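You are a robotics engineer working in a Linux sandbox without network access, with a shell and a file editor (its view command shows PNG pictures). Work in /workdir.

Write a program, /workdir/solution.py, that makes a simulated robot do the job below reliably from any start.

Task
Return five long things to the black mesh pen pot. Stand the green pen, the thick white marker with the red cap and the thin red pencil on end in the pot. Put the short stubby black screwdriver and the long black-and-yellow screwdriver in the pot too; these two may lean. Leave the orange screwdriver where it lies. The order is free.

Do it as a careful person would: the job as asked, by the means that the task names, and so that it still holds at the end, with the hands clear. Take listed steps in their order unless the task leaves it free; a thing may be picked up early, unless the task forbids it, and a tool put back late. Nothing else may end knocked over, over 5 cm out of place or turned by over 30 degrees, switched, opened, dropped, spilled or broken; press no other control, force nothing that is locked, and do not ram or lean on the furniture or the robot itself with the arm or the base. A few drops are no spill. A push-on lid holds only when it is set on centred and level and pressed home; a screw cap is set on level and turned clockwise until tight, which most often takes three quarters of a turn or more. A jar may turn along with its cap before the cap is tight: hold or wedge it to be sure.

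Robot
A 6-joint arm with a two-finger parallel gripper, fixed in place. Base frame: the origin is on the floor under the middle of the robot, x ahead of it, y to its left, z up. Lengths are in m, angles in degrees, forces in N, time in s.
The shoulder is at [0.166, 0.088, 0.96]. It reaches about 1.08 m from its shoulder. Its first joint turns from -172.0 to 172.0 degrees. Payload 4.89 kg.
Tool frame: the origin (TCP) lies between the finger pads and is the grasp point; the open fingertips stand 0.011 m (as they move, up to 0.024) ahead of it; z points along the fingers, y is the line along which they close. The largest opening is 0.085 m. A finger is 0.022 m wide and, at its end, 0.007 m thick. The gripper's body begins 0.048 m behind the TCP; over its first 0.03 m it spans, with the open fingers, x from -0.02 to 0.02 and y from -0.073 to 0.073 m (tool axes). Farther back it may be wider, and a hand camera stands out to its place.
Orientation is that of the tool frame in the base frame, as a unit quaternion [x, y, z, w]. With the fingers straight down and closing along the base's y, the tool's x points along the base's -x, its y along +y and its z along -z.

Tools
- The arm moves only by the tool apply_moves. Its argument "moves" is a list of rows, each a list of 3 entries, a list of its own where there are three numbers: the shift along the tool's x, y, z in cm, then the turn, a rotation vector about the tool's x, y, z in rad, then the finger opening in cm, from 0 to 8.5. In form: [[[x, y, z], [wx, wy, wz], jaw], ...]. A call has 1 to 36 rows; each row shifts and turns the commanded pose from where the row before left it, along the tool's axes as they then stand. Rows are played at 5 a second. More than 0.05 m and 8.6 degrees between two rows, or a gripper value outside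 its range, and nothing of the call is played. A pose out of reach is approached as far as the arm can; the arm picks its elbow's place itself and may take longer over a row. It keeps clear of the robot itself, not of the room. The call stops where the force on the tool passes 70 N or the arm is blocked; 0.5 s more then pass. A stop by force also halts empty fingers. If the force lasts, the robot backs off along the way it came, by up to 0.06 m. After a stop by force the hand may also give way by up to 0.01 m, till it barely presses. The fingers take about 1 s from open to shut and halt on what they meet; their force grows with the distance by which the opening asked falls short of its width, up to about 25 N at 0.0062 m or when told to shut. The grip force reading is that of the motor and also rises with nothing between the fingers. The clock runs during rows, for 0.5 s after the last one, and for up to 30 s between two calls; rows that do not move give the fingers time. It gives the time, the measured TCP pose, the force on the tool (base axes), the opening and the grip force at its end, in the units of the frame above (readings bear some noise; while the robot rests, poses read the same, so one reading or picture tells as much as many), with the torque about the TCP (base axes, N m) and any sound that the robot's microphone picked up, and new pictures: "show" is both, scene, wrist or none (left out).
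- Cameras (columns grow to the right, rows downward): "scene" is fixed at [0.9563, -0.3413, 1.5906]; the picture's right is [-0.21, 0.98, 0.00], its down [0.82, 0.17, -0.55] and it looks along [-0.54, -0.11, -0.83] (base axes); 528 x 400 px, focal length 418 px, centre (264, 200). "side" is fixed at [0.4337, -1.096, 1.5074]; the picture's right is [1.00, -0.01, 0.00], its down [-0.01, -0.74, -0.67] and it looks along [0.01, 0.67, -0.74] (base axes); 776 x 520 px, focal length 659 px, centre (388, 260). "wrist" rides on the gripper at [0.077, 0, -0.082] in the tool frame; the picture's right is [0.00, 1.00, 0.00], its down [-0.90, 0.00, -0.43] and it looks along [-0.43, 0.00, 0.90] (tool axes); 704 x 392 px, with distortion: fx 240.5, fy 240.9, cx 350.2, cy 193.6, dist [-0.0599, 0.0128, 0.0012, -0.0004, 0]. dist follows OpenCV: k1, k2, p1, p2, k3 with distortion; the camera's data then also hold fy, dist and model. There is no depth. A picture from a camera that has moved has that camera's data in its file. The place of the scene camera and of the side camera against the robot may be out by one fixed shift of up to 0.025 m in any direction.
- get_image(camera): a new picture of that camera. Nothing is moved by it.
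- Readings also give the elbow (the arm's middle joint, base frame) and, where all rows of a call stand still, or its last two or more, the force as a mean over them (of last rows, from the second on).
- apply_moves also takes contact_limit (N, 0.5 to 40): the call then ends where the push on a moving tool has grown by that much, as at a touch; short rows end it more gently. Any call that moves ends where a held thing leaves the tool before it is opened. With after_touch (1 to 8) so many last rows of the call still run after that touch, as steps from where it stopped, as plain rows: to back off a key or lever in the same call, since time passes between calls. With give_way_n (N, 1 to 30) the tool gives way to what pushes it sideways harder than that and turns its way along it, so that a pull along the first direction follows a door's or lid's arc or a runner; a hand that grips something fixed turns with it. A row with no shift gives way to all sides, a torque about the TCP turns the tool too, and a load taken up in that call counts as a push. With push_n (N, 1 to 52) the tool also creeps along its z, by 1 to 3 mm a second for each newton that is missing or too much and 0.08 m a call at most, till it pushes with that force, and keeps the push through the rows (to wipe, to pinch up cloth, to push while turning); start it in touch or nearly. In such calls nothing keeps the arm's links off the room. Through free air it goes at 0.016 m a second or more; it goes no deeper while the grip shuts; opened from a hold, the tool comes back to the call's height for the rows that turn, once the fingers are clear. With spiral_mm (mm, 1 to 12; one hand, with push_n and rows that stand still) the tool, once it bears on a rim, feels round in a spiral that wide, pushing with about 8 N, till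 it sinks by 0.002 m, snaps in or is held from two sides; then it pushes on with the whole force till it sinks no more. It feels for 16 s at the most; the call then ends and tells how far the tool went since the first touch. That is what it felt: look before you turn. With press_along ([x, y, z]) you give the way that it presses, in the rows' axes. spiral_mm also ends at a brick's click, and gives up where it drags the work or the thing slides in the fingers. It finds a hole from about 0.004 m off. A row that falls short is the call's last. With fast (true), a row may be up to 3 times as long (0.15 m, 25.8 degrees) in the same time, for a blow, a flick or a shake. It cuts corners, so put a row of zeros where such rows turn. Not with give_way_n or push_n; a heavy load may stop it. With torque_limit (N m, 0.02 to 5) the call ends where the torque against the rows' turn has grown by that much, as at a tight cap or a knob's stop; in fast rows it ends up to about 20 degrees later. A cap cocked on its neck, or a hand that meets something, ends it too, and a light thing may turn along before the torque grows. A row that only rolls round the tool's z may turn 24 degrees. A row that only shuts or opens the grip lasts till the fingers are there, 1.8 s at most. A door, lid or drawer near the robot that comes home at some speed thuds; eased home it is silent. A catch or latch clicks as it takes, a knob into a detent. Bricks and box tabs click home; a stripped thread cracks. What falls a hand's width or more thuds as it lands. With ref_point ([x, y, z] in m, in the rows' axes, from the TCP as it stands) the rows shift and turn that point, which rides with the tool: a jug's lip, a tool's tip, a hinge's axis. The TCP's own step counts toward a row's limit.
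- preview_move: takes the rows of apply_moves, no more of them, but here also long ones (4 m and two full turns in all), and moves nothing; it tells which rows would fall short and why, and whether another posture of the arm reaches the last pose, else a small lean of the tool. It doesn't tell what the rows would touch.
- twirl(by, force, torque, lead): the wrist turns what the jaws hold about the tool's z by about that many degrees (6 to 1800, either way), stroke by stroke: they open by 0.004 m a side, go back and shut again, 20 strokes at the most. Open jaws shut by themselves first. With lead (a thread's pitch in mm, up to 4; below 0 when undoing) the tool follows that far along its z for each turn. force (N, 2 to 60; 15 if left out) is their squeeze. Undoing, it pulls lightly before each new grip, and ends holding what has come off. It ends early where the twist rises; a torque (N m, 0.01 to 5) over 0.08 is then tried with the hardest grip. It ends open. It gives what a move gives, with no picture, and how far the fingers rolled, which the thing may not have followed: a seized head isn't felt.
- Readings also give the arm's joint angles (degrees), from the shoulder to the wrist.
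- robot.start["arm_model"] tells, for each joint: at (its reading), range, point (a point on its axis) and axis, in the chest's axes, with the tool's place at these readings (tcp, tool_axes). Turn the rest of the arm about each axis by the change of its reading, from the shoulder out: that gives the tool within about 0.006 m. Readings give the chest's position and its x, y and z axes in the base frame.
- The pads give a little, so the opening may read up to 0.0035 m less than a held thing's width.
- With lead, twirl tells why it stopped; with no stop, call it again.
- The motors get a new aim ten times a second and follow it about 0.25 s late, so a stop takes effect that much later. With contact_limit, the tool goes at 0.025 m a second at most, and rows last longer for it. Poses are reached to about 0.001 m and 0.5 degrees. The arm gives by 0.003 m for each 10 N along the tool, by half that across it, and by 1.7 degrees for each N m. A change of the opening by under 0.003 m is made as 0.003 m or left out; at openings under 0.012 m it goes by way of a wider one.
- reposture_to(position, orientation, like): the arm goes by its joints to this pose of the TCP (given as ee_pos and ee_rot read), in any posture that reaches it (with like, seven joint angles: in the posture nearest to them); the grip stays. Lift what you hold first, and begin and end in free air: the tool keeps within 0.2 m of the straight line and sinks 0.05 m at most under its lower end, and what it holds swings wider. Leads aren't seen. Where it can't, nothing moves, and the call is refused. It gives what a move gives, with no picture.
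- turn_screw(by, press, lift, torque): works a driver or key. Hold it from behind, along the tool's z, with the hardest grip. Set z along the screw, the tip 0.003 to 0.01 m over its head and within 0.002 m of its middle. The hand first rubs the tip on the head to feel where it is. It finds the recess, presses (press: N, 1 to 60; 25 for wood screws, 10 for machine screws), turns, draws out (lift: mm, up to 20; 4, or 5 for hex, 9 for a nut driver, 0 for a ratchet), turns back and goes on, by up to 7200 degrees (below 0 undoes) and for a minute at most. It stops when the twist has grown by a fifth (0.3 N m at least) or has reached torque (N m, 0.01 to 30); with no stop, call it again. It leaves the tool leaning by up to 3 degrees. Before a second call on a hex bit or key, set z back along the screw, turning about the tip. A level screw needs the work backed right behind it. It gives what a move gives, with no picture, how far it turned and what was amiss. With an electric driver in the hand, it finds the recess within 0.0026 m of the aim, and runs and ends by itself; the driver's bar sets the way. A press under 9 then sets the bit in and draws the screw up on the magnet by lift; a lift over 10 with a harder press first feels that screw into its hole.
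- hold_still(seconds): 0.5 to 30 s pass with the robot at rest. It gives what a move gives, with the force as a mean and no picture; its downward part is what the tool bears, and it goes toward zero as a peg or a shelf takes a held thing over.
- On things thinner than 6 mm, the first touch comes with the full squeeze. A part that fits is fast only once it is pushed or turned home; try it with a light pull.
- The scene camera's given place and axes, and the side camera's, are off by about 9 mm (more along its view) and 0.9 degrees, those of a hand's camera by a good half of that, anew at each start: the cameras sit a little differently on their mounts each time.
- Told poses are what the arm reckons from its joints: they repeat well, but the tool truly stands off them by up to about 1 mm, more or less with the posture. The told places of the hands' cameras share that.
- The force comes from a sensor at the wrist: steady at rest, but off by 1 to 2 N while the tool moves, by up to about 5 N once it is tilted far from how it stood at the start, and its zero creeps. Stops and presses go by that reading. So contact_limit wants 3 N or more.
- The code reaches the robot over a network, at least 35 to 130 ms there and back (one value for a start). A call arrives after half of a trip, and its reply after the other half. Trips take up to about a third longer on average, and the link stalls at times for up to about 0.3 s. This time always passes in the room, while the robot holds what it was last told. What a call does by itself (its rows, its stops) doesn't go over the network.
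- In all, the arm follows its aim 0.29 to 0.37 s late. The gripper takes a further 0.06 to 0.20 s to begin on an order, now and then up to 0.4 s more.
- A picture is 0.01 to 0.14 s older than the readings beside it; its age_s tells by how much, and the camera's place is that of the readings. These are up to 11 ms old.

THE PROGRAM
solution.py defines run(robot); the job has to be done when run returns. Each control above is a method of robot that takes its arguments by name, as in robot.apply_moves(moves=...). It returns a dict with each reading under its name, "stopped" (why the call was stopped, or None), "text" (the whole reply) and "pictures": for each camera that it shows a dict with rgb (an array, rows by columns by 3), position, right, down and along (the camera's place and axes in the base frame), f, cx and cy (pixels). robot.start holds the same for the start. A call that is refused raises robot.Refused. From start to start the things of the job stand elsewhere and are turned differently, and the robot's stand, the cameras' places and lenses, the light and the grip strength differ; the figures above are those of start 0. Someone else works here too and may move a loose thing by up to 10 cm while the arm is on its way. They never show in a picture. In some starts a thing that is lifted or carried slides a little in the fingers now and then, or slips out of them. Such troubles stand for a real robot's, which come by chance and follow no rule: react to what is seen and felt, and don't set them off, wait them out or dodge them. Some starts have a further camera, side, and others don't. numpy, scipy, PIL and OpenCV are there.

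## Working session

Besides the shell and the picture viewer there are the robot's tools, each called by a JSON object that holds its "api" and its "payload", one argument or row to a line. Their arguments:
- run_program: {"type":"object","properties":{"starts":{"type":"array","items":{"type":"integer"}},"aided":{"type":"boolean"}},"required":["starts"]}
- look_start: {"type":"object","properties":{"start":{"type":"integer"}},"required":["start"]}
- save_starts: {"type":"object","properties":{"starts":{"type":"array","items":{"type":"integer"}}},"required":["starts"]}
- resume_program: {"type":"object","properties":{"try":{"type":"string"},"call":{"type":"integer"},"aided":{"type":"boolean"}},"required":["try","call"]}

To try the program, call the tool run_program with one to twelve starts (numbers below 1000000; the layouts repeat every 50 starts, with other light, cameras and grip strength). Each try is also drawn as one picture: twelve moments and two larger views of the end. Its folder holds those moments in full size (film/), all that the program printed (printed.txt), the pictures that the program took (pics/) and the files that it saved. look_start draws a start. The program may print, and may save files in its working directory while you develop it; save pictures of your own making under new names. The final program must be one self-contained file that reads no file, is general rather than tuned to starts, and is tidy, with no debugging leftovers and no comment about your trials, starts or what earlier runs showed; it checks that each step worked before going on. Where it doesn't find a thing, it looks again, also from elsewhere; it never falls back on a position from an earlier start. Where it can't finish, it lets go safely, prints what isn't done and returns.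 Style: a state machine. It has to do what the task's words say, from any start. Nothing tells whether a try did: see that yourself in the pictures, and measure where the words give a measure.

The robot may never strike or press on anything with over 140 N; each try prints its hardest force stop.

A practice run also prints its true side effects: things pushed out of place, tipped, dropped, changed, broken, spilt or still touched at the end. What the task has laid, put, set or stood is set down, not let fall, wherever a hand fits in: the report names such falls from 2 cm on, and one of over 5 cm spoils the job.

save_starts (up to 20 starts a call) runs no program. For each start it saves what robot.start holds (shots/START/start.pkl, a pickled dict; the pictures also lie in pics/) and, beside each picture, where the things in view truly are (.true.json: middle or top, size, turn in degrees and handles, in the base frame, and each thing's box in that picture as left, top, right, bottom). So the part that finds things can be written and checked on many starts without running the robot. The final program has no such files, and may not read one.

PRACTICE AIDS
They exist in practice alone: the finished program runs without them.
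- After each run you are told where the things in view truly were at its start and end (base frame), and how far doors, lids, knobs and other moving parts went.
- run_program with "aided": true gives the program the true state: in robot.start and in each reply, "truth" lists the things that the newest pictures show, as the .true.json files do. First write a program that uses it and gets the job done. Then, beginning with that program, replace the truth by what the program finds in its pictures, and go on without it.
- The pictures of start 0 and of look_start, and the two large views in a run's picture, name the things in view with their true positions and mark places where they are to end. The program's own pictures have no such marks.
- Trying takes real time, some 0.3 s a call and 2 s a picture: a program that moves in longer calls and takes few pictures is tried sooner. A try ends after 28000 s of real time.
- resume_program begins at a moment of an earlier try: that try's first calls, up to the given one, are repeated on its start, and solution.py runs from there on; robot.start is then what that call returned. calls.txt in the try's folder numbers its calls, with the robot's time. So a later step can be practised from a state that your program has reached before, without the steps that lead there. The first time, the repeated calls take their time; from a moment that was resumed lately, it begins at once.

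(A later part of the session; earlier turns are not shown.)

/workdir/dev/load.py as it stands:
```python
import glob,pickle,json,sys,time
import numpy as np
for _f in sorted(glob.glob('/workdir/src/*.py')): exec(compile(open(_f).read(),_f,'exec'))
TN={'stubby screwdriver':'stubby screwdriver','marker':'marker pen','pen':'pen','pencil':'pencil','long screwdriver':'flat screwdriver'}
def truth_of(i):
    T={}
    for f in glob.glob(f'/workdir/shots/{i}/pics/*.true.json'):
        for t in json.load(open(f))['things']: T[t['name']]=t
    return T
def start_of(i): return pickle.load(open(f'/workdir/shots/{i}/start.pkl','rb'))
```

```bash
cd /workdir && cat src/f_plan.py src/g_eyes.py dev/trace.py
```

```text
# ---------------------------------------------------------------- planning

HOVER = 0.04  # the last look at a lying thing is taken this far above its grip
TIP_CLEARANCE = 1.2 * MM
RIM_BERTH = 5 * MM  # so that a clip doesn't catch on the rim


@dataclass
class Grip:
    """A way to take a lying thing. The fingers slope towards one of its ends, and the camera looks over it."""
    kind: Kind
    end: int
    place: float
    slant: float
    potting: bool  # that end can go into the pot; else the thing can only be moved

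    @property
    def width(self):
        return 2 * float(self.kind.radius(self.place + np.array([-12, 0, 12]) * MM).max())

    @property
    def opening(self):
        return self.width + 0.018

    def pose(self, rod, bench):
        along, c, s = heading(bearing(self.end * rod.axis)), math.cos(self.slant), math.sin(self.slant)
        R = axes_from(c * along - s * UP, s * along + c * UP)
        tips = np.append(rod.at(self.place)[:2], bench + TIP_CLEARANCE + FINGER_HALF_WIDTH * c)
        return Pose(tips - fingertip_reach(self.width) * R[:, 2], R)

    def like(self, other):
        return (self.kind, self.end, self.place) == (other.kind, other.end, other.place)

    def fits(self, room, rod, margin=5 * MM):
        """Whether the arm gets down to this grip and up again without meeting anything."""
        pose = self.pose(rod, room.bench)
        top = room.above(pose, np.vstack([hand_spheres(self.opening), rod.seen_from(pose).spheres()]))
        return (all(room.arm_fits(pose.towards(top, share)) for share in (0, 0.5, 1))
                and all(room.hand_gap(pose.towards(top, share), self.opening, self.kind) > margin
                        for share in np.linspace(0, 1, 12)))


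def potting_grips(kind):
    return [Grip(kind, end, place * MM, slant * DEG, True) for slant in kind.slants for end, place in kind.grips]


def moving_grips(kind):
    places = [kind.balance * MM + share * kind.half for share in (0, 0.25, -0.25, 0.5, -0.5)]
    return [Grip(kind, end, place, slant * DEG, False) for place in places if abs(place) < kind.half - 0.015
            for slant in (90, 75, 60, 45) for end in (1, -1)]


def pose_holding(held, place, point, axis, closing):
    """The tool's pose that puts this place of the held thing at a point, with its axis and the pads set so."""
    R = axes_from(axis, closing) @ axes_from(held.axis, np.array([0.0, 1.0, 0.0])).T
    return Pose(point - R @ held.at(place), R)


def plan_lay(room, rod, grip):
    """Where to lay a thing, carried in this grip, so that it can then be taken for the pot."""
    kind = rod.kind
    ends = np.array([-1, 1]) * kind.half
    corners = np.vstack([seen.at([-seen.kind.half, seen.kind.half]) for seen in room.last_seen.values()])
    free = cv2.convexHull(corners[:, :2].astype(np.float32))  # the things came from bare bench
    options = []
    for spot in level_grid(rod.centre - 0.24, rod.centre + 0.25, 0, 0.03).reshape(-1, 3):
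        for swivel in np.arange(-180, 180, 15) * DEG:
            laid = kind.lying(spot, bearing(rod.axis) + swivel, room.bench)
            outside = sum(max(0.02 - cv2.pointPolygonTest(free, end[:2].tolist(), True), 0) for end in laid.at(ends))
            options.append((np.linalg.norm(laid.centre - rod.centre) + 0.03 * abs(swivel) + 5 * outside, laid))
    options.sort(key=lambda option: option[0])
    best = [other for other in potting_grips(kind) if other.slant == kind.slants[0] * DEG]
    for _, laid in options[:2500]:
        if room.things_gap(laid.spheres(), kind) < 0.03 or room.pot_gap(laid.spheres()) < 0.05:
            continue
        askew = [kind.lying(laid.centre, bearing(laid.axis) + error * DEG, room.bench) for error in (-12, 12, 0)]
        if grip.fits(room, laid) and any(all(other.fits(room, lie) for lie in askew) for other in best):
            return laid
    return None


@dataclass
class Slot:
    """A way to stand the held thing in the pot: straight down, leaning out at the end unless its foot is broad."""
    radius: float
    angle: float
    hand: float  # the bearing along which the hand reaches in

    def pose(self, pot, held, end, height):
        """The tool's pose with the thing's foot this far above the pot's bottom."""
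        kind, out = held.kind, heading(self.angle)
        spare = POT_BORE - RIM_BERTH - self.radius - float(kind.radius(end * (kind.half - POT_HEIGHT + POT_FLOOR)))
        lean = 0 if kind.radius(end * kind.half) > 8 * MM else math.atan2(spare, POT_HEIGHT - POT_FLOOR)
        lean *= np.interp(height, [0, 0.04], [1, 0])
        girth = float(kind.radius(end * (kind.half - 0.01)))
        entry = min(self.radius, max(POT_BORE - girth - max(0.014, 1.2 * girth), 0))
        foot = pot + np.interp(height, [0.055, 0.09], [self.radius, entry]) * out + (POT_FLOOR + height) * UP
        return pose_holding(held, end * kind.half, foot, -end * (math.cos(lean) * UP + math.sin(lean) * out),
                            heading(self.hand + math.pi / 2))


def plan_slot(room, held, grip, gap, blocked):
    """The slot nearest to the thing's own that leaves room for it and for the hand. Slots in blocked have failed."""
    kind = held.kind
    ahead = bearing(room.pot - room.kin.base) - 8 * DEG
    best, lowest = None, math.inf
    for swivel, inward, hand in sorted(itertools.product(range(-180, 180, 15), (0, 6), (0, -20, 20, -40, 40, -60, 60)),
                                       key=lambda option: abs(option[0]) + abs(option[2])):
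        slot = Slot((kind.slot[0] - inward) * MM, ahead + (kind.slot[1] + swivel) * DEG, ahead + hand * DEG)
        cost = abs(swivel) / 20 + inward / 3 + abs(hand) / 30
        cost += sum(8 * max(0, 1 - np.linalg.norm(slot.radius * heading(slot.angle) - foot) / 0.02) for foot in blocked)
        if cost >= lowest:
            continue
        poses = [slot.pose(room.pot, held, grip.end, height) for height in (0, 0.02, 0.04, 0.055, 0.075, 0.095)]
        top = room.above(poses[2], np.vstack([hand_spheres(gap), held.spheres()]))
        back = backed_off(poses[0])
        if not all(room.arm_fits(pose) for pose in (poses[0], poses[2], top)):
            continue
        hand_room = [place_spheres(hand_spheres(gap + 0.008), pose) for pose in poses + [back, poses[0].towards(back, 0.5)]]
        rim_gap = min(room.pot_gap(spheres, True) for spheres in hand_room)
        hand_gap = min(room.things_gap(spheres, kind) for spheres in hand_room)
        rod_gap = min(room.things_gap(held.moved(pose).spheres(), kind) for pose in poses)
        cost += (2 * max(0, 4 * MM - rim_gap) + max(0, 5 * MM - hand_gap) + max(0, 4 * MM - rod_gap)) / MM
        if cost < lowest and rim_gap > 0:
            best, lowest = slot, cost
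    return best


def plan_regrip(room, rod):
    """A grip on the top of a thing that stands in the pot, with the pose for it; None if there is no room."""
    kind, end = rod.kind, -int(np.sign(rod.axis[2]))
    flat = kind.lying((0, 0), 0, 4 * MM)
    options = []
    for slant, inset, angle in itertools.product((45, 55, 65, 75), (26, 20, 14), range(0, 360, 15)):
        grip = Grip(kind, end, -end * (kind.half - inset * MM), slant * DEG, True)
        held = flat.seen_from(grip.pose(flat, 0))
        pose = pose_holding(held, 0, rod.centre, rod.axis, heading(angle * DEG))
        back = backed_off(pose)
        path = [pose, pose.towards(back, 0.5), *(back.shifted(rise * UP) for rise in (0, 0.02, 0.04, 0.07, RAISED))]
        if all(room.arm_fits(step) for step in (pose, back, path[-1], drawn_along(pose, rod))):
            gap = min(room.hand_gap(step, grip.opening, kind, True) for step in path)
            options += [(min(gap / MM, 6) + inset / 5 - slant / 15, grip, pose)] if gap > MM else []
    for _, grip, pose in sorted(options, key=lambda option: -option[0])[:12]:
        if plan_slot(room, rod.seen_from(pose), grip, grip.width, []):
            return grip, pose
    return None


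def backed_off(pose):
    return pose.shifted(-0.045 * pose.R[:, 2])


def drawn_along(pose, rod):
    """The pose that has a potted thing drawn out along itself and a little off the rim."""
    return pose.shifted(POT_HEIGHT * (np.sign(rod.axis[2]) * rod.axis + 0.15 * UP))


# ---------------------------------------------------------------- looking about

THING_SEEN = 0.44
PLAINLY_SEEN = 0.6
STILL_SEEN = 0.38
POTTED_SEEN = {STUBBY: 0.25, MARKER: 0.3, PEN: 0.18, PENCIL: 0.26, DRIVER: 0.22}
POT_SEEN = 0.28
POT_GLIMPSED = 0.2
NEARBY = STRAY + 0.04


class Eyes:
    """Takes pictures with the hand camera, and keeps the room up to date from them."""

    def __init__(self, robot, arm, room):
        self.robot, self.arm, self.room = robot, arm, room
        self.lens = arm.pose.local(robot.start["pictures"]["wrist"]["position"])
        self.mount = np.zeros(6)

    def snap(self):
        """A picture from where the hand is, with what it holds masked."""
        arm = self.arm
        view = View(self.robot.get_image(camera="wrist")["pictures"]["wrist"], arm.pose, arm.gap).mount(self.mount)
        return view if arm.held is None else view.without(arm.held.moved(arm.pose))

    def swing_to(self, pose):
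        goal = self.arm.kin.joints(pose)
        if goal is None:
            raise Trouble("a pose is out of reach")
        self.arm.follow(self.room.swing(self.arm.q, goal, self.arm.load()))

    def look(self, target, distance, twist=0, slant=0):
        """Views (one, or none if the arm can't get there) of a spot, along a bearing and slope given in degrees."""
        outward = bearing(target - self.arm.kin.base)
        for tilt, share in itertools.product(np.arange(slant, 56, 10) * DEG, (1, 0.5, 0)):
            ahead = heading(outward + share * twist * DEG)
            sight = math.sin(tilt) * ahead - math.cos(tilt) * UP
            R = axes_from(sight, -ahead - math.tan(tilt) * UP) @ turn([0, 8 * DEG, 0])
            pose = Pose(target - distance * sight - R @ self.lens, R)
            pose = pose.shifted(max(0, -self.room.headroom(place_spheres(self.arm.load(), pose))) * UP)
            if self.room.arm_fits(pose):
                with contextlib.suppress(FellShort):
                    self.swing_to(pose)
                return [self.snap()]
        return []

    def look_round(self, centre, radius, count, distance=0.36, slant=0):
        """Views of spots on a circle."""
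        first = bearing(centre - self.arm.kin.base) + math.pi / count
        spots = centre + radius * heading(first + np.arange(count) * math.tau / count)
        return [view for i, spot in enumerate(spots) for view in self.look(spot, distance, (-45, 45)[i % 2], slant)]

    def from_afar(self, kinds):
        """Rough places of these coloured things, and the bench's middle, from the fixed cameras."""
        views = [View(self.robot.get_image(camera=name)["pictures"][name])
                 for name in self.robot.start["pictures"] if name != "wrist"]
        aim = views[0].on_level(np.array([[0.0, 0.0, 1.0]]), self.room.bench)[0]
        places = []
        for kind in kinds:
            fits = [rod for view in views for rod in find_lying(kind, [view], self.room.bench, aim, 0.6)[:1]]
            places += [rod.centre for rod in sorted(fits, key=lambda rod: -rod.score)[:1] if rod.score > THING_SEEN]
        return places, aim

    def locate(self, kind, views, around, radius, least=THING_SEEN):
        """Look for a lying thing in these views. Returns whether it was found."""
        room = self.room
        others = [rod for other, rod in room.lying.items() if other is not kind]

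        def worth(rod):
            if room.pot_gap(rod.spheres()) < -8 * MM or any(rod.overlap(other) > 0.3 for other in others):
                return 0
            return rod.score - 0.1 * sum(rod.apart(wrong) < 0.03 for wrong in room.lookalikes if wrong.kind is kind)

        rods = [rod for rod in find_lying(kind, views, room.bench, around, radius) if worth(rod) > least]
        if rods:
            room.note_lying(max(rods, key=worth))
        return bool(rods)

    def track(self, rod, views):
        """Find a lying thing again, where it was or nearby. Returns whether it was found."""
        again = fit_lying(rod, views)
        found = self.locate(rod.kind, views, rod.centre, NEARBY)
        if again.apart(rod) < 0.012 and again.score > (self.room.lying[rod.kind].score - 0.05 if found else STILL_SEEN):
            self.room.note_lying(again)
            return True
        return found

    def track_potted(self, views):
        """Find how the things in the pot stand, the thick ones first. Returns those that don't show."""
        potted = self.room.potted
        for kind in filter(potted.get, (DRIVER, MARKER, PENCIL, PEN, STUBBY)):
            if kind is not STUBBY or len(potted) == 1 or potted[kind].score == 0:  # later it is hidden by the rest
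                potted[kind] = fit_potted(potted[kind], views, self.room.pot)
            if kind in (DRIVER, MARKER):
                views = [view.without(potted[kind]) for view in views]
        return [rod for kind, rod in potted.items() if rod.score < POTTED_SEEN[kind]]

    def locate_pot(self, views, around, radius):
        place, score = find_pot(views, self.room.bench, around, radius)
        self.room.pot_found = score > POT_SEEN
        if self.room.pot_found:
            self.room.note_pot(place)
        return self.room.pot_found

    def pot_strayed(self):
        """Whether a picture from where the hand is shows that the pot has left its place."""
        view, pot = self.snap(), self.room.pot
        nudges = level_grid((-4 * MM,) * 2, (5 * MM,) * 2, 0, 2 * MM).reshape(-1, 3)
        return view.sees(pot + RING_POINTS) > 0.3 and pot_score([view], pot + nudges, FINE).max() < POT_GLIMPSED




# ---- development tracing (not part of the final program)
import pickle, time, traceback
TN={'stubby screwdriver':'stubby screwdriver','marker':'marker pen','pen':'pen','pencil':'pencil','long screwdriver':'flat screwdriver'}
SHORT={STUBBY:'stub',MARKER:'mark',PEN:'pen',PENCIL:'pncl',DRIVER:'drvr'}
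class Spy:
    def __init__(s,robot): s.r=robot; s.T={t['name']:t for t in robot.start.get('truth',[])}; s.fresh=set(); s.t=0; s.n=0; s.log=[]; s.state=''
    def __getattr__(s,k): return getattr(s.r,k)
    def apply_moves(s,**k):
        s.n+=1; r=s.r.apply_moves(**k); s.t=r['time']
        if r['stopped'] and 'contact_limit' in k: s.touch(r)
        if r.get('sound'): s.say('SOUND %s'%r['sound'])
        return r
    def get_image(s,**k):
        s.n+=1; r=s.r.get_image(**k); s.fresh={t['name'] for t in r.get('truth',[])}; s.T.update({t['name']:t for t in r.get('truth',[])}); s.pic=r['pictures'][k['camera']]; return r
    def say(s,x): LOGF.write('%4d %5.0f %-8s %s\n'%(s.n,s.t,s.state,x)); LOGF.flush()
def true_lean(t):
    L=t['size'][0]; h=t['foot_top_z'][1]-t['foot_top_z'][0]
    return max(abs(90-t['tilt']),math.acos(min(h/L,1))/DEG)
def run(robot):
    global LOGF
    LOGF=open('trace.txt','w'); spy=Spy(robot); job=Job(spy); room=job.room; eyes=job.eyes; arm=job.arm
    def err(rod):
        t=spy.T.get(TN[rod.kind.name])
        if t is None or t['name'] not in spy.fresh: return ''
        e=(rod.centre-t['centre'])*1000; side=unit(np.cross(UP,rod.axis))
        return 'err %.0f %.0f %.0f yaw %.0f'%(e@rod.axis,e@side,e@np.cross(rod.axis,side),(bearing(rod.axis)/DEG-t['yaw']+180)%360-180)
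    def touch(r):
        pose=Pose(np.array(r['ee_pos']),Rotation.from_quat(r['ee_rot']).as_matrix())
        if spy.state=='insert': spy.say('  touch foot %s F %s'%(np.round((arm.held.moved(pose).at(job.grip.end*job.kind.half)-room.pot-POT_FLOOR*UP)*1000),r['contact_force']))
        elif spy.state=='take' and job.kind in room.lying: spy.say('  touch dz %.1f F %s'%((pose.p[2]-job.grip.pose(room.lying[job.kind],room.bench).p[2])*1000,r['contact_force']))
        else: spy.say('  touch z %.0f F %s'%((pose.p[2]-room.bench)*1000,r['contact_force']))
    spy.touch=touch; g0=globals(); g0['MAX_TROUBLES']=14
    def wrap_state(name):
        f=getattr(job,name)
        def g():
            spy.state=name
            try: n=f()
            except Exception as e:
                spy.say('TROUBLE %s %r gap %.1f at %s'%(job.kind and SHORT[job.kind],e,arm.gap*1000,arm.pose.p.round(3))); raise
            if name=='survey': spy.say('bench %.4f mount %s'%(room.bench,np.round(eyes.mount*1000,1)))
            if name=='approach': spy.say('%s end %d slant %.0f potting %d -> %s'%(SHORT[job.kind],job.grip.end,job.grip.slant/DEG,job.grip.potting,n.__name__))
            if name in('take','straighten'): spy.say('slant %.0f place %.0f '%(job.grip.slant/DEG,job.grip.place/MM)+'gap %.1f'%(arm.gap*1000))
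            if name=='carry' and job.slot:
                ah=bearing(room.pot-arm.kin.base)-8*DEG; spy.say('slot r %.0f az %.0f hand %.0f -> %s'%(job.slot.radius*1000,(job.slot.angle-ah)/DEG,(job.slot.hand-ah)/DEG,n.__name__))
            if name=='insert': spy.say('-> %s'%n.__name__)
            if name=='verify':
                ah=bearing(room.pot-arm.kin.base)-8*DEG
                for k,r in room.potted.items():
                    t=spy.T.get(TN[k.name]); spy.say('  %s %.2f lean %.0f az %.0f %s %s'%(SHORT[k],r.score,r.lean()/DEG,((bearing(r.axis*np.sign(r.axis[2]))-ah)/DEG+180)%360-180,err(r),'true %.0f'%true_lean(t) if t else ''))
            return n
        g.__name__=name; setattr(job,name,g)
    for name in STATES: wrap_state(name)
    f_loc=eyes.locate
    def locate(kind,views,around,radius,*a):
        ok=f_loc(kind,views,around,radius,*a); r=room.lying.get(kind)
        spy.say('locate %s %s'%(SHORT[kind],'%.2f %s %s'%(r.score,r.centre[:2].round(3),err(r)) if ok else 'NO %s'%[round(x.score,2) for x in find_lying(kind,views,room.bench,around,radius)[:3]]))
        t=spy.T.get(TN[kind.name])
        if CHEAT and kind is STUBBY and t and t['name'] in spy.fresh|{spy.state=='survey' and t['name']}:
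            r=kind.lying(t['centre'],t['yaw']*DEG,room.bench)
            if np.linalg.norm((r.centre-around)[:2])<radius: room.note_lying(r); return True
        return ok
    eyes.locate=locate
    f_tr=eyes.track
    def track(rod,views):
        ok=f_tr(rod,views); r=room.lying.get(rod.kind); t=spy.T.get(TN[rod.kind.name])
        if CHEAT and rod.kind is STUBBY and t and t['name'] in spy.fresh: room.note_lying(STUBBY.lying(t['centre'],t['yaw']*DEG,room.bench)); return True
        return ok
    eyes.track=track
    g_=globals(); f_fit=g_['fit_pot']; last=[]
    def fit_pot2(*a): r=f_fit(*a); last.append(r); return r
    g_['fit_pot']=fit_pot2
    for nm in ('locate_pot','pot_strayed'):
        def h(*a,f=getattr(eyes,nm),nm=nm):
            last.clear(); ok=f(*a); p,sc=max(last or [(room.pot,0)],key=lambda r:r[1]); t=spy.T.get('pen pot')
            spy.say('%s %s %.2f %s'%(nm,'ok' if ok==(nm=='locate_pot') else 'NO',sc,'err %s'%np.round((p-t['centre'])[:2]*1000) if t else p[:2].round(3)))
            return ok
        setattr(eyes,nm,h)
    f_snap=eyes.snap
    def snap():
        before=arm.held; v=f_snap()
        spy.log.append(dict(n=spy.n,state=spy.state,kind=job.kind and job.kind.name,jpg=cv2.imencode('.png',spy.pic['rgb'][:,:,::-1])[1],pic={k:x for k,x in spy.pic.items() if k!='rgb'},p=arm.pose.p,R=arm.pose.R,gap=arm.gap,truth={k:spy.T[k] for k in spy.fresh},
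            before=before and (before.centre,before.axis),held=arm.held and (arm.held.centre,arm.held.axis),pot=room.pot,potted={k.name:(r.centre,r.axis) for k,r in room.potted.items()},end=job.grip and job.grip.end))
        return v
    eyes.snap=snap
    try: job.run()
    except Exception: spy.say(traceback.format_exc()); raise
    finally:
        if SAVE: pickle.dump(dict(log=spy.log,mount=eyes.mount,bench=room.bench),open('log.pkl','wb'))
SAVE=True
CHEAT=False
STATES=[n for n in 'survey choose search_pot search approach take lay put_back carry insert release verify recover straighten finish'.split() if hasattr(Job,n)]
```

```bash
cd /workdir && cat src/c_view.py src/c_view2.py src/c_view3.py
```

```text
# ---------------------------------------------------------------- pictures

FINE = 1.2  # pixels either side of an edge at which a finished fit is judged


def colour_maps(rgb):
    """Per pixel: log brightness, how red, green and yellow it is, how coloured at all, and how warm a grey."""
    image = cv2.GaussianBlur(rgb.astype(np.float32), (0, 0), 0.7)
    r, g, b = cv2.split(image)
    top = image.max(axis=2) + 15
    yellow = np.minimum(r, g) - b + np.clip(np.minimum(r, g) - 200, 0, 25)  # in strong light it bleaches
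    colours = [r - g - np.maximum(g - b, 0), g - np.maximum(r, b), np.minimum(yellow, 2.2 * yellow - 3.4 * abs(r - g)),
               0.8 * top - 12 - image.min(axis=2)]
    warmth = cv2.GaussianBlur(np.log((r + 12) / (b + 12)), (0, 0), 0.8)
    return cv2.merge([np.log(image.mean(axis=2) + 12)] + [np.maximum(c / top - 0.04, 0) for c in colours] + [warmth])


class View:
    """One picture, with its camera. For the hand camera, tool and gap say how the hand stood."""

    def __init__(self, picture, tool=None, gap=None):
        self.told = Pose(np.array(picture["position"]),
                         np.column_stack([picture["right"], picture["down"], picture["along"]]))
        self.camera = self.told
        self.tool = tool
        self.focal = np.array([picture["f"], picture.get("fy", picture["f"])])
        self.middle = np.array([picture["cx"], picture["cy"]])
        self.dist = np.array(picture.get("dist", np.zeros(5)), float)
        self.maps = colour_maps(picture["rgb"])
        self.clear = np.zeros(self.maps.shape[:2], np.float32)
        self.clear[2:-2, 2:-2] = 1
        if tool is not None:
            self.cover(hand_outline(gap, tool))

    def mount(self, error):
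        """Correct the camera's told place by a shift and a turn along its own axes."""
        self.camera = Pose(self.told.apply(error[:3]), self.told.R @ turn(error[3:6]))
        return self

    def cover(self, solids):
        """Mark what these convex solids hide."""
        for corners in solids:
            pixels = self.project(corners)
            cv2.fillConvexPoly(self.clear, cv2.convexHull(pixels[pixels[:, 0] > -900].astype(np.int32)), 0)

    def without(self, rod):
        """This view with a thing masked."""
        view, balls = copy.copy(self), rod.spheres()
        rings = balls[:, None, :3] + (balls[:, None, 3:] + MM) * heading(np.arange(8) * 45 * DEG) @ self.camera.R.T
        view.clear = self.clear.copy()
        view.cover(np.concatenate([rings[:-1], rings[1:]], axis=1))
        return view

    def project(self, points):
        local = self.camera.local(points).astype(np.float32)
        depth = np.maximum(local[..., 2], 1e-4)
        x, y = local[..., 0] / depth, local[..., 1] / depth
        k1, k2, p1, p2, k3 = self.dist.tolist()
        r2 = np.minimum(x * x + y * y, 9)
        radial = 1 + r2 * (k1 + r2 * (k2 + r2 * k3))
        pixels = np.stack([x * radial + 2 * p1 * x * y + p2 * (r2 + 2 * x * x),
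                           y * radial + 2 * p2 * x * y + p1 * (r2 + 2 * y * y)], -1)
        pixels = (pixels * self.focal + self.middle).astype(np.float32)
        pixels[r2 >= 9] = -1000
        return pixels

    def rays(self, pixels):
        """Directions, in the camera's axes, that these pixels look along."""
        matrix = np.array([[self.focal[0], 0, self.middle[0]], [0, self.focal[1], self.middle[1]], [0, 0, 1]])
        flat = cv2.undistortPointsIter(np.asarray(pixels, float).reshape(-1, 1, 2), matrix, self.dist, None, None,
                                       (cv2.TERM_CRITERIA_COUNT, 20, 0))[:, 0]
        return np.column_stack([flat, np.ones(len(flat))])

    def on_level(self, rays, height):
        rays = rays @ self.camera.R.T
        return self.camera.p + rays * ((height - self.camera.p[2]) / np.minimum(rays[:, 2:], -0.05))

    def sample(self, points):
        """The colour maps at a two-dimensional array of points, and whether each is in sight."""
        pixels = self.project(points)
        return (cv2.remap(self.maps, pixels, None, cv2.INTER_LINEAR, borderMode=cv2.BORDER_REPLICATE),
                cv2.remap(self.clear, pixels, None, cv2.INTER_NEAREST))

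    def sample_round(self, centres, axes, points):
        """The same for points given round each of many axes: along it, towards the camera and sideways."""
        side = unit(np.cross(axes, self.camera.p - centres))
        return self.sample(centres[:, None] + points @ np.stack([axes, np.cross(side, axes), side], axis=1))

    def pixel_size(self, point):
        return np.linalg.norm(point - self.camera.p, axis=-1) / self.focal[0]

    def sees(self, points):
        """The share of these points that is in sight."""
        return float(self.sample(np.atleast_2d(points)[None])[1].mean())


def level_grid(low, high, height, cell):
    x, y = np.meshgrid(np.arange(low[0], high[0], cell), np.arange(low[1], high[1], cell))
    return np.stack([x, y, np.full_like(x, height)], -1)


def best_views(views, points, count):
    """The views that show these points best: near, from above and unhidden."""
    middle = np.mean(points, axis=0)

    def worth(view):
        steep = max(unit(view.camera.p - middle)[2], 0.3)
        return view.sees(points) ** 2 * steep / view.pixel_size(middle)

    return [view for view in sorted(views, key=worth, reverse=True)[:count] if view.sees(points) > 0.3]


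def soft(x, scale):
    return x / np.sqrt(x * x + scale * scale)


def peaks(scores, count, apart):
    """Cells of the highest scores, no two within so many cells."""
    scores, found = scores.copy(), []
    for _ in range(count):
        row, column = np.unravel_index(np.argmax(scores), scores.shape)
        found.append((row, column))
        cv2.circle(scores, (int(column), int(row)), apart, -1.0, -1)
    return found


def climb(score, size, tries=160):
    """Cross-entropy search, from a spread of 1 round zero. score takes rows of offsets and a reach in pixels."""
    random = np.random.default_rng(0)
    mean, root = np.zeros(size), np.eye(size)
    best = mean
    for reach in (3, 3, 3, 2, 2, 1.5, FINE, FINE, FINE):
        draws = mean + random.standard_normal((tries, size)) @ root.T
        draws[0], draws[1] = mean, best
        order = np.argsort(-score(draws, reach))[:tries // 8]
        best, mean = draws[order[0]], draws[order].mean(axis=0)
        root = np.linalg.cholesky(np.cov(draws[order].T) + 0.15 * root @ root.T)
    return best


# ---------------------------------------------------------------- finding the long things

EDGE_SCALE = np.array([0.2, 0.15, 0.12, 0.1], np.float32)


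class Probes:
    """Where to test a picture for a thing.

    Pairs of points lie either side of its outline and of the borders of its bands. A plain edge counts by how much
    sharper it is than what lies just outside it, and any colour but its own counts against the thing.
    Points are given along the axis, towards the camera and sideways.
    """

    def __init__(self, kind, crosswise=1.0):
        rows = []  # point, step along, step sideways, room inside, bulge, map, signed, weight
        crest = []  # point, and the share of each map that may show there

        def colour_at(place):
            return next((colour for low, high, colour in kind.bands if low <= place / MM <= high), None)

        def pair(point, step, room, colour, weight, bulge=0.0):
            rows.append((*point, *step, room, bulge, colour or LIGHT, colour is not None, weight))

        for place in np.arange(-kind.half + 3 * MM, kind.half - MM, 4 * MM):
            r, colour = float(kind.radius(place)), colour_at(place)
            if abs(kind.radius(place + MM) - kind.radius(place - MM)) < 2 * MM:
                for side in (-1, 1):
                    pair((place, 0, side * r), (0, side), r, colour, 0.25 if kind.bands and colour is None else 1)
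            if colour != LIGHT and colour == colour_at(place - 3 * MM) == colour_at(place + 3 * MM):
                crest.append((place, r, 0, *(3.0 * (index == colour) for index in range(WARM + 1))))
        for low, high, colour in kind.bands:
            for place, way in ((low * MM, -1), (high * MM, 1)):
                r = float(kind.radius(place - way * 0.5 * MM))
                for angle in (-0.6, 0, 0.6) if kind.half - abs(place) > 2 * MM else ():
                    pair((place, r * math.cos(angle), r * math.sin(angle)), (way, 0), (high - low) * MM / 2, colour,
                         1.5 * crosswise)
        for way in (-1, 1):
            end = way * kind.half
            r = float(kind.radius(end))
            for angle in (-0.8, -0.3, 0.3, 0.8) if r > 3 * MM else (0,):
                pair((end, 0, r * math.sin(angle)), (way, 0), 4 * MM, colour_at(end - way * 2 * MM), crosswise,
                     -way * r * math.cos(angle))
        table = np.array(rows, float)
        self.at, self.room, self.bulge = table[:, :3], table[:, 5], np.outer(table[:, 6], [0, 1, 0])
        self.way = np.column_stack([table[:, 3], np.zeros(len(table)), table[:, 4]])
        self.map, self.signed, self.weight = table[:, 7].astype(int), table[:, 8] > 0, table[:, 9]
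        self.crest, self.allowed = np.split(np.array(crest), [3], axis=1)

    def score(self, views, centres, axes, reach):
        """For many poses at once: from about 0 on a bare bench to about 1 on the thing itself."""
        count, scale = len(self.at), EDGE_SCALE[self.map]
        index = np.arange(count)
        total = seen = stain = 0
        for view in views:
            step = reach * max(float(view.pixel_size(centres[0])), MM)
            at = self.at + np.sign(axes[0] @ (view.camera.p - centres[0])) * self.bulge
            values, clear = view.sample_round(centres, axes, np.vstack(
                [at - self.way * np.minimum(step, self.room)[:, None], at + self.way * step, at + 3 * self.way * step,
                 self.crest]))
            inside, outside, beyond = (values[:, index + part * count, self.map] for part in range(3))
            change = soft(inside - outside, scale)
            both = clear[:, :count] * clear[:, count:2 * count]
            total = total + both * np.where(self.signed, change, 1.5 * (abs(change) - abs(soft(outside - beyond, scale))))
            seen = seen + both
            crest = values[:, 3 * count:]
            foreign = np.maximum(crest[..., TINT] - (crest * self.allowed).sum(axis=2), 0)
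            stain = stain + (clear[:, 3 * count:] * soft(foreign, 0.15)).mean(axis=1) / len(views)
        return (total / np.maximum(seen, 1)) @ self.weight / self.weight.sum() - 0.6 * stain


class PlainLikeness:
    """Tells the stubby screwdriver, which has no colour, from a bench as dark as itself.

    Its handle has to show as a rounded body of a warmer grey with a sharp outline, and its shaft as a thin ridge.
    """

    def __init__(self, kind):
        self.outline = Probes(kind, 2)
        s, w = (a.ravel() * MM for a in np.meshgrid(np.arange(-61, 18, 3), np.arange(-24, 25, 3)))
        handle = (s > -kind.half - 2 * MM) & (kind.radius(s) > np.maximum(abs(w), 5 * MM))
        keep = handle | (s < 0) | (abs(w) > 4 * MM)
        self.patch = np.column_stack([s, np.zeros_like(s), w])[keep]
        self.trend = np.linalg.qr(self.patch + [0, 1, 0])[0]
        self.silhouette = unit(self.flat(1.0 * handle[keep]))
        self.line = np.r_[9:45:3, 54:71:4][:, None] * [MM, 0, 0]
        self.on_shaft = self.line[:, 0] < kind.half
        places = np.arange(-42, 2, 4) * MM
        self.flanks = [np.column_stack([places, 0 * places, side * (kind.radius(places) - 1.5 * MM)])
                       for side in (-1, 0, 1)]

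    def flat(self, values):
        return values - values @ self.trend @ self.trend.T

    def score(self, views, centres, axes, reach):
        total = seen = 0
        for view in views:
            pixel = float(view.pixel_size(centres[0]))
            beside = np.array([0, 0, 2.5 * MM + reach * pixel])
            parts = [self.line - beside, self.line, self.line + beside, *self.flanks, self.patch]
            values, clear = view.sample_round(centres, axes, np.vstack(parts))
            cuts = np.cumsum([len(part) for part in parts])[:-1]
            left, line, right, near, crest, far, patch = np.split(values, cuts, axis=1)
            rise = line - (left + right) / 2
            ridge = soft(np.maximum(abs(rise) - abs(left - right) / 2, 0)[..., LIGHT], 0.15)
            grey = clear[:, cuts[-1]:] * (patch[..., TINT] < 0.15)
            usual = (grey * patch[..., WARM]).sum(axis=1, keepdims=True) / (grey.sum(axis=1, keepdims=True) + 1e-3)
            warmth = self.flat(grey * (patch[..., WARM] - usual))
            glow = warmth.std(axis=1)
            cues = [warmth @ self.silhouette / np.hypot(glow, 0.008) / math.sqrt(len(self.patch)), glow,
                    soft((crest - (near + far) / 2)[..., LIGHT], 0.2).mean(axis=1),
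                    ridge[:, self.on_shaft].mean(axis=1), ridge[:, ~self.on_shaft].mean(axis=1),
                    soft(-rise[:, self.on_shaft, WARM], 0.03).mean(axis=1),
                    soft(crest[..., TINT], 0.2).mean(axis=1), self.outline.score([view], centres, axes, reach)]
            broadside = 1.05 - (axes @ unit(view.camera.p - centres[0])) ** 2
            weight = clear[:, :cuts[-1]].mean(axis=1) ** 6 * broadside ** 2 * MM / pixel
            total, seen = total + weight * np.array(cues), seen + weight
        warm, glow, rounded, shaft, beyond, steely, tint, sharp = total / (seen + 0.03)
        return (0.2 * (warm + shaft + np.min([warm, shaft, rounded], axis=0)) + 0.1 * (rounded + steely) + 0.33 * sharp
                - 0.3 * beyond - 3 * np.maximum(glow - 0.06, 0) - np.maximum(tint - 0.25, 0))


PROBES = {kind: Probes(kind) for kind in KINDS}
ON_BENCH = {**PROBES, STUBBY: PlainLikeness(STUBBY)}


def fit_rod(rod, views, judge, pivot, shifts, turns, pull=0.0):
    """The pose near this one that fits the pictures best.

    The rod may shift along the given vectors, and turn about its pivot by the given rotation vectors; their
    lengths are the doubts. pull is what it costs to stray that far.
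    """
    def poses(offsets):
        axes = unit(rod.axis + np.cross(offsets[:, len(shifts):] @ turns, rod.axis))
        return rod.at(pivot) + offsets[:, :len(shifts)] @ shifts - pivot * axes, axes

    def score(offsets, reach):
        return judge.score(views, *poses(offsets), reach) - pull * (offsets ** 2).sum(axis=1)

    centres, axes = poses(climb(score, len(shifts) + len(turns))[None])
    return Rod(rod.kind, centres[0], axes[0], float(judge.score(views, centres, axes, FINE)[0]))


def fit_lying(rod, views):
    views = best_views(views, rod.spheres()[:, :3], 4)
    if not views:
        return Rod(rod.kind, rod.centre, rod.axis)
    along, across = heading(bearing(rod.axis) + np.array([0, math.pi / 2]))
    return fit_rod(rod, views, ON_BENCH[rod.kind], 0, [8 * MM * along, 4 * MM * across], [5 * DEG * UP])


def fit_potted(rod, views, pot):
    """How a thing stands in the pot; it may have rolled round the rim or slipped at its foot."""
    kind, up = rod.kind, np.sign(rod.axis[2])
    random = np.random.default_rng(0)
    play = POT_BORE - kind.radius(-up * (kind.half - 8 * MM))
    feet, at_rim = (np.minimum(spread * np.sqrt(random.random((7000, 1))), 1) * heading(random.random(7000) * math.tau)
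                    for spread in (1.1, 2))
    feet, at_rim = play * feet, (POT_BORE - kind.radius(up * (POT_HEIGHT - kind.half))) * at_rim
    axes = unit(at_rim + (POT_HEIGHT - POT_FLOOR) * UP - feet)
    axes[:200] = UP
    centres = pot + feet + POT_FLOOR * UP + kind.half * axes
    scores = PROBES[kind].score(views, centres, up * axes, 3)
    guesses = [rod] + [Rod(kind, centres[i], up * axes[i]) for i in np.argsort(-scores)[:3]]
    shifts, turns = np.diag([3 * MM, 3 * MM, MM]), 3 * DEG * np.eye(2, 3)
    fits = [fit_rod(guess, views, PROBES[kind], 0, shifts, turns, 0.005) for guess in guesses]
    return max(fits, key=lambda fit: fit.score - min(4 * fit.apart(rod), 0.03 if kind.bands else 0.15))


def guesses_by_colour(kind, views, bench):
    """Poses that put one of the thing's coloured bands on a patch of that colour."""
    height = bench + kind.rest * MM
    bands = [band for band in kind.bands if band[2] != LIGHT and band[1] - band[0] > 10]
    places = [(low + high) * MM / 2 for low, high, _ in bands] + [(bands[0][0] + bands[-1][1]) * MM / 2]
    guesses = []
    for view in views:
        patches = ((view.maps[..., bands[0][2]] > 0.13) & (view.clear > 0)).astype(np.uint8)
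        count, labels, stats, _ = cv2.connectedComponentsWithStats(cv2.dilate(patches, np.ones((3, 3), np.uint8)))
        for label in range(1, count):
            if stats[label, cv2.CC_STAT_AREA] < 30:
                continue
            points = view.on_level(view.rays(np.argwhere((labels == label) & (patches > 0))[:, ::-1]), height)
            middle = points.mean(axis=0)
            if len(points) < 8 or np.linalg.norm(middle - view.camera.p) > 3 * (view.camera.p[2] - height):
                continue
            sizes, ways = np.linalg.eigh(np.cov(points[:, :2].T))
            if (2.5 * MM) ** 2 < sizes[1] < (0.6 * kind.half) ** 2 and sizes[0] < (14 * MM) ** 2:
                angles = bearing(ways[:, 1]) + np.arange(0, 180, 180 if sizes[1] > 9 * sizes[0] else 6) * DEG
                guesses += [best_turn(kind, [view], [middle], places, angles + flip) for flip in (0, math.pi)]
    return guesses


def guesses_by_warmth(kind, views, bench, around, radius):
    """Poses that put the thing's handle on a patch of warmer grey than its surroundings."""
    cell = 3 * MM
    grid = level_grid(around - radius, around + radius, bench + kind.rest * MM, cell)
    total = weights = 0
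    for view in views:
        maps, clear = view.sample(grid)
        clear = cv2.erode(clear, np.ones((3, 3))) * (maps[..., TINT] < 0.12)
        usual, share = (cv2.GaussianBlur(layer, (0, 0), 25 * MM / cell) for layer in (maps[..., WARM] * clear, clear))
        weight = clear * unit(view.camera.p - grid)[..., 2] ** 4
        total, weights = total + weight * soft(maps[..., WARM] - usual / (share + 1e-3), 0.03), weights + weight
    warmth = cv2.GaussianBlur(total / (weights + 0.2), (0, 0), 8 * MM / cell)
    nudges = level_grid((-4 * MM,) * 2, (5 * MM,) * 2, 0, 4 * MM).reshape(-1, 3)
    spots = [(grid[at], best_views(views, grid[at][None], 2)) for at in peaks(warmth, int(50 * radius), 9)]
    return [best_turn(kind, near, spot + nudges, [kind.balance * MM], np.arange(0, 360, 8) * DEG)
            for spot, near in spots if near]


def best_turn(kind, views, spots, places, angles):
    """The best of the lying poses that have one of these places of the thing over one of these spots."""
    centres = np.array([spot - place * heading(angles) for spot in spots for place in places]).reshape(-1, 3)
    axes = np.tile(kind.lying_axis(angles), (len(spots) * len(places), 1))
    scores = ON_BENCH[kind].score(views, centres, axes, 3)
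    best = int(np.argmax(scores))
    return Rod(kind, centres[best], axes[best], float(scores[best]))


def find_lying(kind, views, bench, around, radius):
    """The likeliest poses of a thing on the bench within this radius, best first."""
    if kind.bands:
        guesses = guesses_by_colour(kind, views, bench)
    else:
        guesses = guesses_by_warmth(kind, views, bench, around, radius)
    chosen = []
    for guess in sorted(guesses, key=lambda rod: -rod.score):
        if np.linalg.norm((guess.centre - around)[:2]) < radius and all(guess.apart(rod) > 0.015 for rod in chosen):
            chosen.append(guess)
    return sorted((fit_lying(guess, views) for guess in chosen[:8]), key=lambda rod: -rod.score)


# ---------------------------------------------------------------- finding the pot

POT_RINGS = (0.0988, 0.0115)  # heights of the glints on its rim and on the band round its foot
RING_RADIUS = 0.0395
RING_ANGLES = np.arange(0, 360, 7.5) * DEG
RING_NORMALS = np.tile(heading(RING_ANGLES), (2, 1))
RING_POINTS = RING_RADIUS * RING_NORMALS + np.repeat(POT_RINGS, len(RING_ANGLES))[:, None] * UP


def pot_score(views, places, reach):
    """For many places at once: how plainly the pictures show the pot's two wire rings there."""
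    out, rings = RING_NORMALS, RING_POINTS
    weight = np.repeat([1.0, 0.7], len(RING_ANGLES))
    total = seen = 0
    for view in views:
        sight = unit(view.camera.p - places[0] - rings)
        across = unit(np.cross(np.cross(UP, out), sight))
        step = max(1.4 * reach * float(view.pixel_size(places[0] + POT_HEIGHT * UP)), 2.5 * MM)
        values, clear = view.sample(places[:, None] + np.vstack([rings - step * across, rings, rings + step * across]))
        before, on, after = np.split(values[..., LIGHT], 3, axis=1)
        clear = np.min(np.split(clear, 3, axis=1), axis=0)
        total, seen = total + clear * soft(on - (before + after) / 2, 0.25), seen + clear
    return (total / np.maximum(seen, 1)) @ weight / np.maximum((seen > 0) @ weight, 0.5 * weight.sum())


def fit_pot(place, views):
    """The place near this one that fits the pictures best, and its score."""
    views = best_views(views, place + RING_POINTS, 4)
    if not views:
        return place, 0.0
    shifts = 5 * MM * np.eye(2, 3)
    best = place + climb(lambda offsets, reach: pot_score(views, place + offsets @ shifts, reach), 2) @ shifts
    return best, float(pot_score(views, best[None], FINE)[0])


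class EdgeMap:
    """How sharp an edge of each direction the pictures show at each cell of a level plane."""
    CELL = 2 * MM
    WAYS = 12

    def __init__(self, views, around, radius, height):
        self.grid = level_grid(around - radius, around + radius, height, self.CELL)
        total = np.zeros((self.WAYS,) + self.grid.shape[:2], np.float32)
        self.seen = np.zeros(self.grid.shape[:2], np.float32)
        for view in views:
            maps, clear = view.sample(self.grid)
            weight = (cv2.erode(clear, np.ones((3, 3))) * unit(view.camera.p - self.grid)[..., 2] ** 4)
            weight = weight.astype(np.float32)
            dx, dy = (cv2.Sobel(maps[..., LIGHT].copy(), -1, *order) / 4 for order in ((1, 0), (0, 1)))
            for way in range(self.WAYS):
                c, s = heading(way * math.pi / self.WAYS)[:2].tolist()
                total[way] += weight * (soft(abs(c * dx + s * dy), 0.16) - soft(abs(c * dy - s * dx), 0.16))
            self.seen += weight
        self.edges = np.array([cv2.GaussianBlur(layer, (0, 0), 0.7) for layer in total / (self.seen + 0.3)])

    def ring(self, radius):
        """Mean edge strength along a circle round every cell."""
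        cells = np.round(radius * heading(RING_ANGLES)[:, :2] / self.CELL).astype(int)
        ways = np.round(RING_ANGLES / math.pi * self.WAYS).astype(int) % self.WAYS
        pad = int(cells.max())
        edges = np.pad(self.edges, ((0, 0), (pad, pad), (pad, pad)))
        rows, columns = self.seen.shape
        return sum(edges[way, y:y + rows, x:x + columns] for (x, y), way in zip(cells + pad, ways)) / len(ways)


def find_pot(views, bench, around, radius):
    """The place within this radius at which the pictures best show the pot's rings, and its score."""
    maps = [EdgeMap(views, around, radius + POT_RADIUS, bench + height) for height in POT_RINGS]
    scores = sum(edges.ring(size) for edges in maps for size in (POT_BORE - MM, POT_RADIUS + MM))
    guesses = [maps[0].grid[cell] - POT_RINGS[0] * UP for cell in peaks(scores, 3 + int(10 * radius), 6)]
    return max((fit_pot(guess, views) for guess in guesses), key=lambda fit: fit[1])


# ---------------------------------------------------------------- calibration

def bench_matches(views, bench, search):
    """Pairs of rays, from two views each, that look at the same bit of the bench's mottled top."""
    cell, half = 1.25 * MM, 18
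    spots = np.array([view.on_level(np.array([[0, -0.3, 1]]), bench)[0] for view in views])
    grid = level_grid(spots.min(axis=0) - 0.25, spots.max(axis=0) + 0.25, bench, cell)
    margin = half + int(search / cell)
    plans = []
    for view in views:
        maps, clear = view.sample(grid)
        light = maps[..., LIGHT].copy()
        clear *= unit(view.camera.p - grid)[..., 2] > 0.62
        plans.append((soft(cv2.GaussianBlur(light, (0, 0), 1.3) - cv2.GaussianBlur(light, (0, 0), 7), 0.15),
                      cv2.erode(clear, np.ones((2 * half + 9,) * 2), borderValue=0)))
    matches = []
    for (i, (a, clear_a)), (j, (b, clear_b)) in itertools.combinations(enumerate(plans), 2):
        pairs = []
        for row, column in np.argwhere((clear_a * clear_b)[margin:-margin:half, margin:-margin:half]) * half + margin:
            fit = cv2.matchTemplate(b[row - margin:row + margin + 1, column - margin:column + margin + 1],
                                    a[row - half:row + half + 1, column - half:column + half + 1], cv2.TM_CCOEFF_NORMED)
            _, top, _, (x, y) = cv2.minMaxLoc(fit)
            if top < 0.65 or not (0 < x < fit.shape[1] - 1 and 0 < y < fit.shape[0] - 1):
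                continue
            slope = np.array([fit[y, x + 1] - fit[y, x - 1], fit[y + 1, x] - fit[y - 1, x]]) / 2
            skew = (fit[y + 1, x + 1] + fit[y - 1, x - 1] - fit[y + 1, x - 1] - fit[y - 1, x + 1]) / 4
            bend = np.array([[fit[y, x + 1] + fit[y, x - 1] - 2 * top, skew],
                             [skew, fit[y + 1, x] + fit[y - 1, x] - 2 * top]])
            if np.linalg.eigvalsh(bend)[1] < -0.015:
                shift = np.array([x, y]) - (margin - half) - np.linalg.solve(bend, slope)
                pairs.append([grid[row, column], grid[row, column] + np.append(shift * cell, 0)])
        if pairs:
            pairs = np.array(pairs)
            matches.append((i, j, views[i].rays(views[i].project(pairs[:, 0])),
                            views[j].rays(views[j].project(pairs[:, 1]))))
    return matches


def calibrate(views, bench):
    """The hand camera's mounting error and the bench's height that make the views agree."""
    guess = np.append(np.zeros(6), bench)
    doubt = np.array([6 * MM] * 3 + [0.7 * DEG] * 3 + [0.03])

    def misfit(x, matches):
        for view in views:
            view.mount(x[:6])
        gaps = [views[i].on_level(a, x[6]) - views[j].on_level(b, x[6]) for i, j, a, b in matches]
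        return np.concatenate([gap[:, :2].ravel() / MM for gap in gaps] + [(x - guess) / doubt])

    x = guess
    for search, scales in ((0.025, (4, 1.5)), (0.006, (1, 0.5))):
        misfit(x, [])
        matches = bench_matches(views, x[6], search)
        for scale in scales:
            x = least_squares(misfit, x, args=(matches,), loss="cauchy", f_scale=scale, x_scale=doubt).x
    misfit(x, [])
    return x[:6], float(x[6])
```

```bash
cd /workdir && ls runs/016_start23 runs/016_start23/pics | head -40; cat dev/util.py | head -80; ls dev
```

```text
runs/016_start23:
calls.txt
film
film.png
log.pkl
pics
printed.txt
solution.py
trace.txt

runs/016_start23/pics:
000_scene.json
000_scene.png
000_side.json
000_side.png
000_wrist.json
000_wrist.png
001_scene.json
001_scene.png
002_side.json
002_side.png
004_wrist.json
004_wrist.png
007_wrist.json
007_wrist.png
010_wrist.json
010_wrist.png
012_wrist.json
012_wrist.png
015_wrist.json
015_wrist.png
017_wrist.json
017_wrist.png
020_wrist.json
020_wrist.png
022_wrist.json
022_wrist.png
025_wrist.json
025_wrist.png
028_wrist.json
exec(open('/workdir/dev/load.py').read())
def load_log(run):
    D=pickle.load(open(f'/workdir/runs/{run}/log.pkl','rb')); return D
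def view_of(l,D):
    rgb=cv2.imdecode(l['jpg'],1)[:,:,::-1]
    v=View(dict(l['pic'],rgb=rgb),Pose(l['p'],l['R']),l['gap']).mount(D['mount']); v.rgb=rgb; return v
KN={k.name:k for k in KINDS}
def true_rod(kind,t,bench):
    return kind.lying(t['centre'],t['yaw']*DEG,bench)
def outline(v,rod):
    pl=np.linspace(-rod.kind.half,rod.kind.half,96); side=unit(np.cross(rod.axis,v.camera.p-rod.centre))
    r=rod.kind.radius(pl)[:,None]
    return v.project(np.vstack([rod.at(pl)+r*side,(rod.at(pl)-r*side)[::-1]]))
def crop(v,rods,size=260,pad=1.25,gain=1.0,cols=((0,255,0),(0,0,255),(255,128,0))):
    os_=[outline(v,r) for r in rods]; a=np.vstack(os_); c=(a.min(0)+a.max(0))/2; h=max((a.max(0)-a.min(0)).max()/2*pad,20)
    s=size/(2*h); M=np.array([[s,0,size/2-s*c[0]],[0,s,size/2-s*c[1]]],float)
    im=cv2.warpAffine(np.ascontiguousarray(v.rgb[:,:,::-1]),M,(size,size),flags=cv2.INTER_CUBIC)
    im=np.clip(im*float(gain),0,255).astype(np.uint8)
    for o,col in zip(os_,cols):
        if col is not None: cv2.polylines(im,[((o*s+M[:,2])*16).astype(np.int32)],True,col,1,cv2.LINE_AA,4)
    return im
def sheet(ims,n,path='/workdir/dev/a.png'):
    ims=list(ims)
    while len(ims)%n: ims.append(ims[0]*0)
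    cv2.imwrite(path,np.vstack([np.hstack(ims[i:i+n]) for i in range(0,len(ims),n)]))
def label(im,t,y=14): cv2.putText(im,str(t),(3,y),0,0.45,(0,255,255),1); return im
def strip(v,rod,L=0.11,W=0.018,res=0.2*MM,gain=1.3):
    s,w=np.meshgrid(np.arange(-L,L,res),np.arange(-W,W,res)); side=unit(np.cross(rod.axis,v.camera.p-rod.centre))
    px=v.project(rod.at(s)+w[...,None]*side)
    im=cv2.remap(np.ascontiguousarray(v.rgb[:,:,::-1]),px,None,cv2.INTER_CUBIC); im=np.clip(im*float(gain),0,255).astype(np.uint8)
    for x in range(-100,101,10): cv2.line(im,(int((x*MM+L)/res),0),(int((x*MM+L)/res),8 if x%50 else 16),(0,255,255),1)
    return im
def all_logs(pats=('012','013')):
    for p in pats:
        for f in sorted(glob.glob(f'/workdir/runs/{p}*/log.pkl')): yield f.split('/')[-2],pickle.load(open(f,'rb'))
a.png
aim.py
b.png
brief.py
ed.py
ends.py
exp1.py
exp2.py
exp3.py
exp4.py
exp5.py
exp_common.py
kin_test.py
lib0.py
load.py
mk.sh
pots.py
pots2.py
pots3.py
prof.py
rim.py
sheet.py
show.py
showpot.py
stubcases.py
t_bare.py
t_col.py
t_fixed.py
t_grips.py
t_lr.py
t_lr2.py
t_orange.py
t_pitch.py
t_pot.py
t_potted.py
t_slide.py
t_spread.py
t_strayed.py
t_stub.py
t_stub2.py
t_stub3.py
t_stub4.py
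t_survey.py
trace.py
util.py
```

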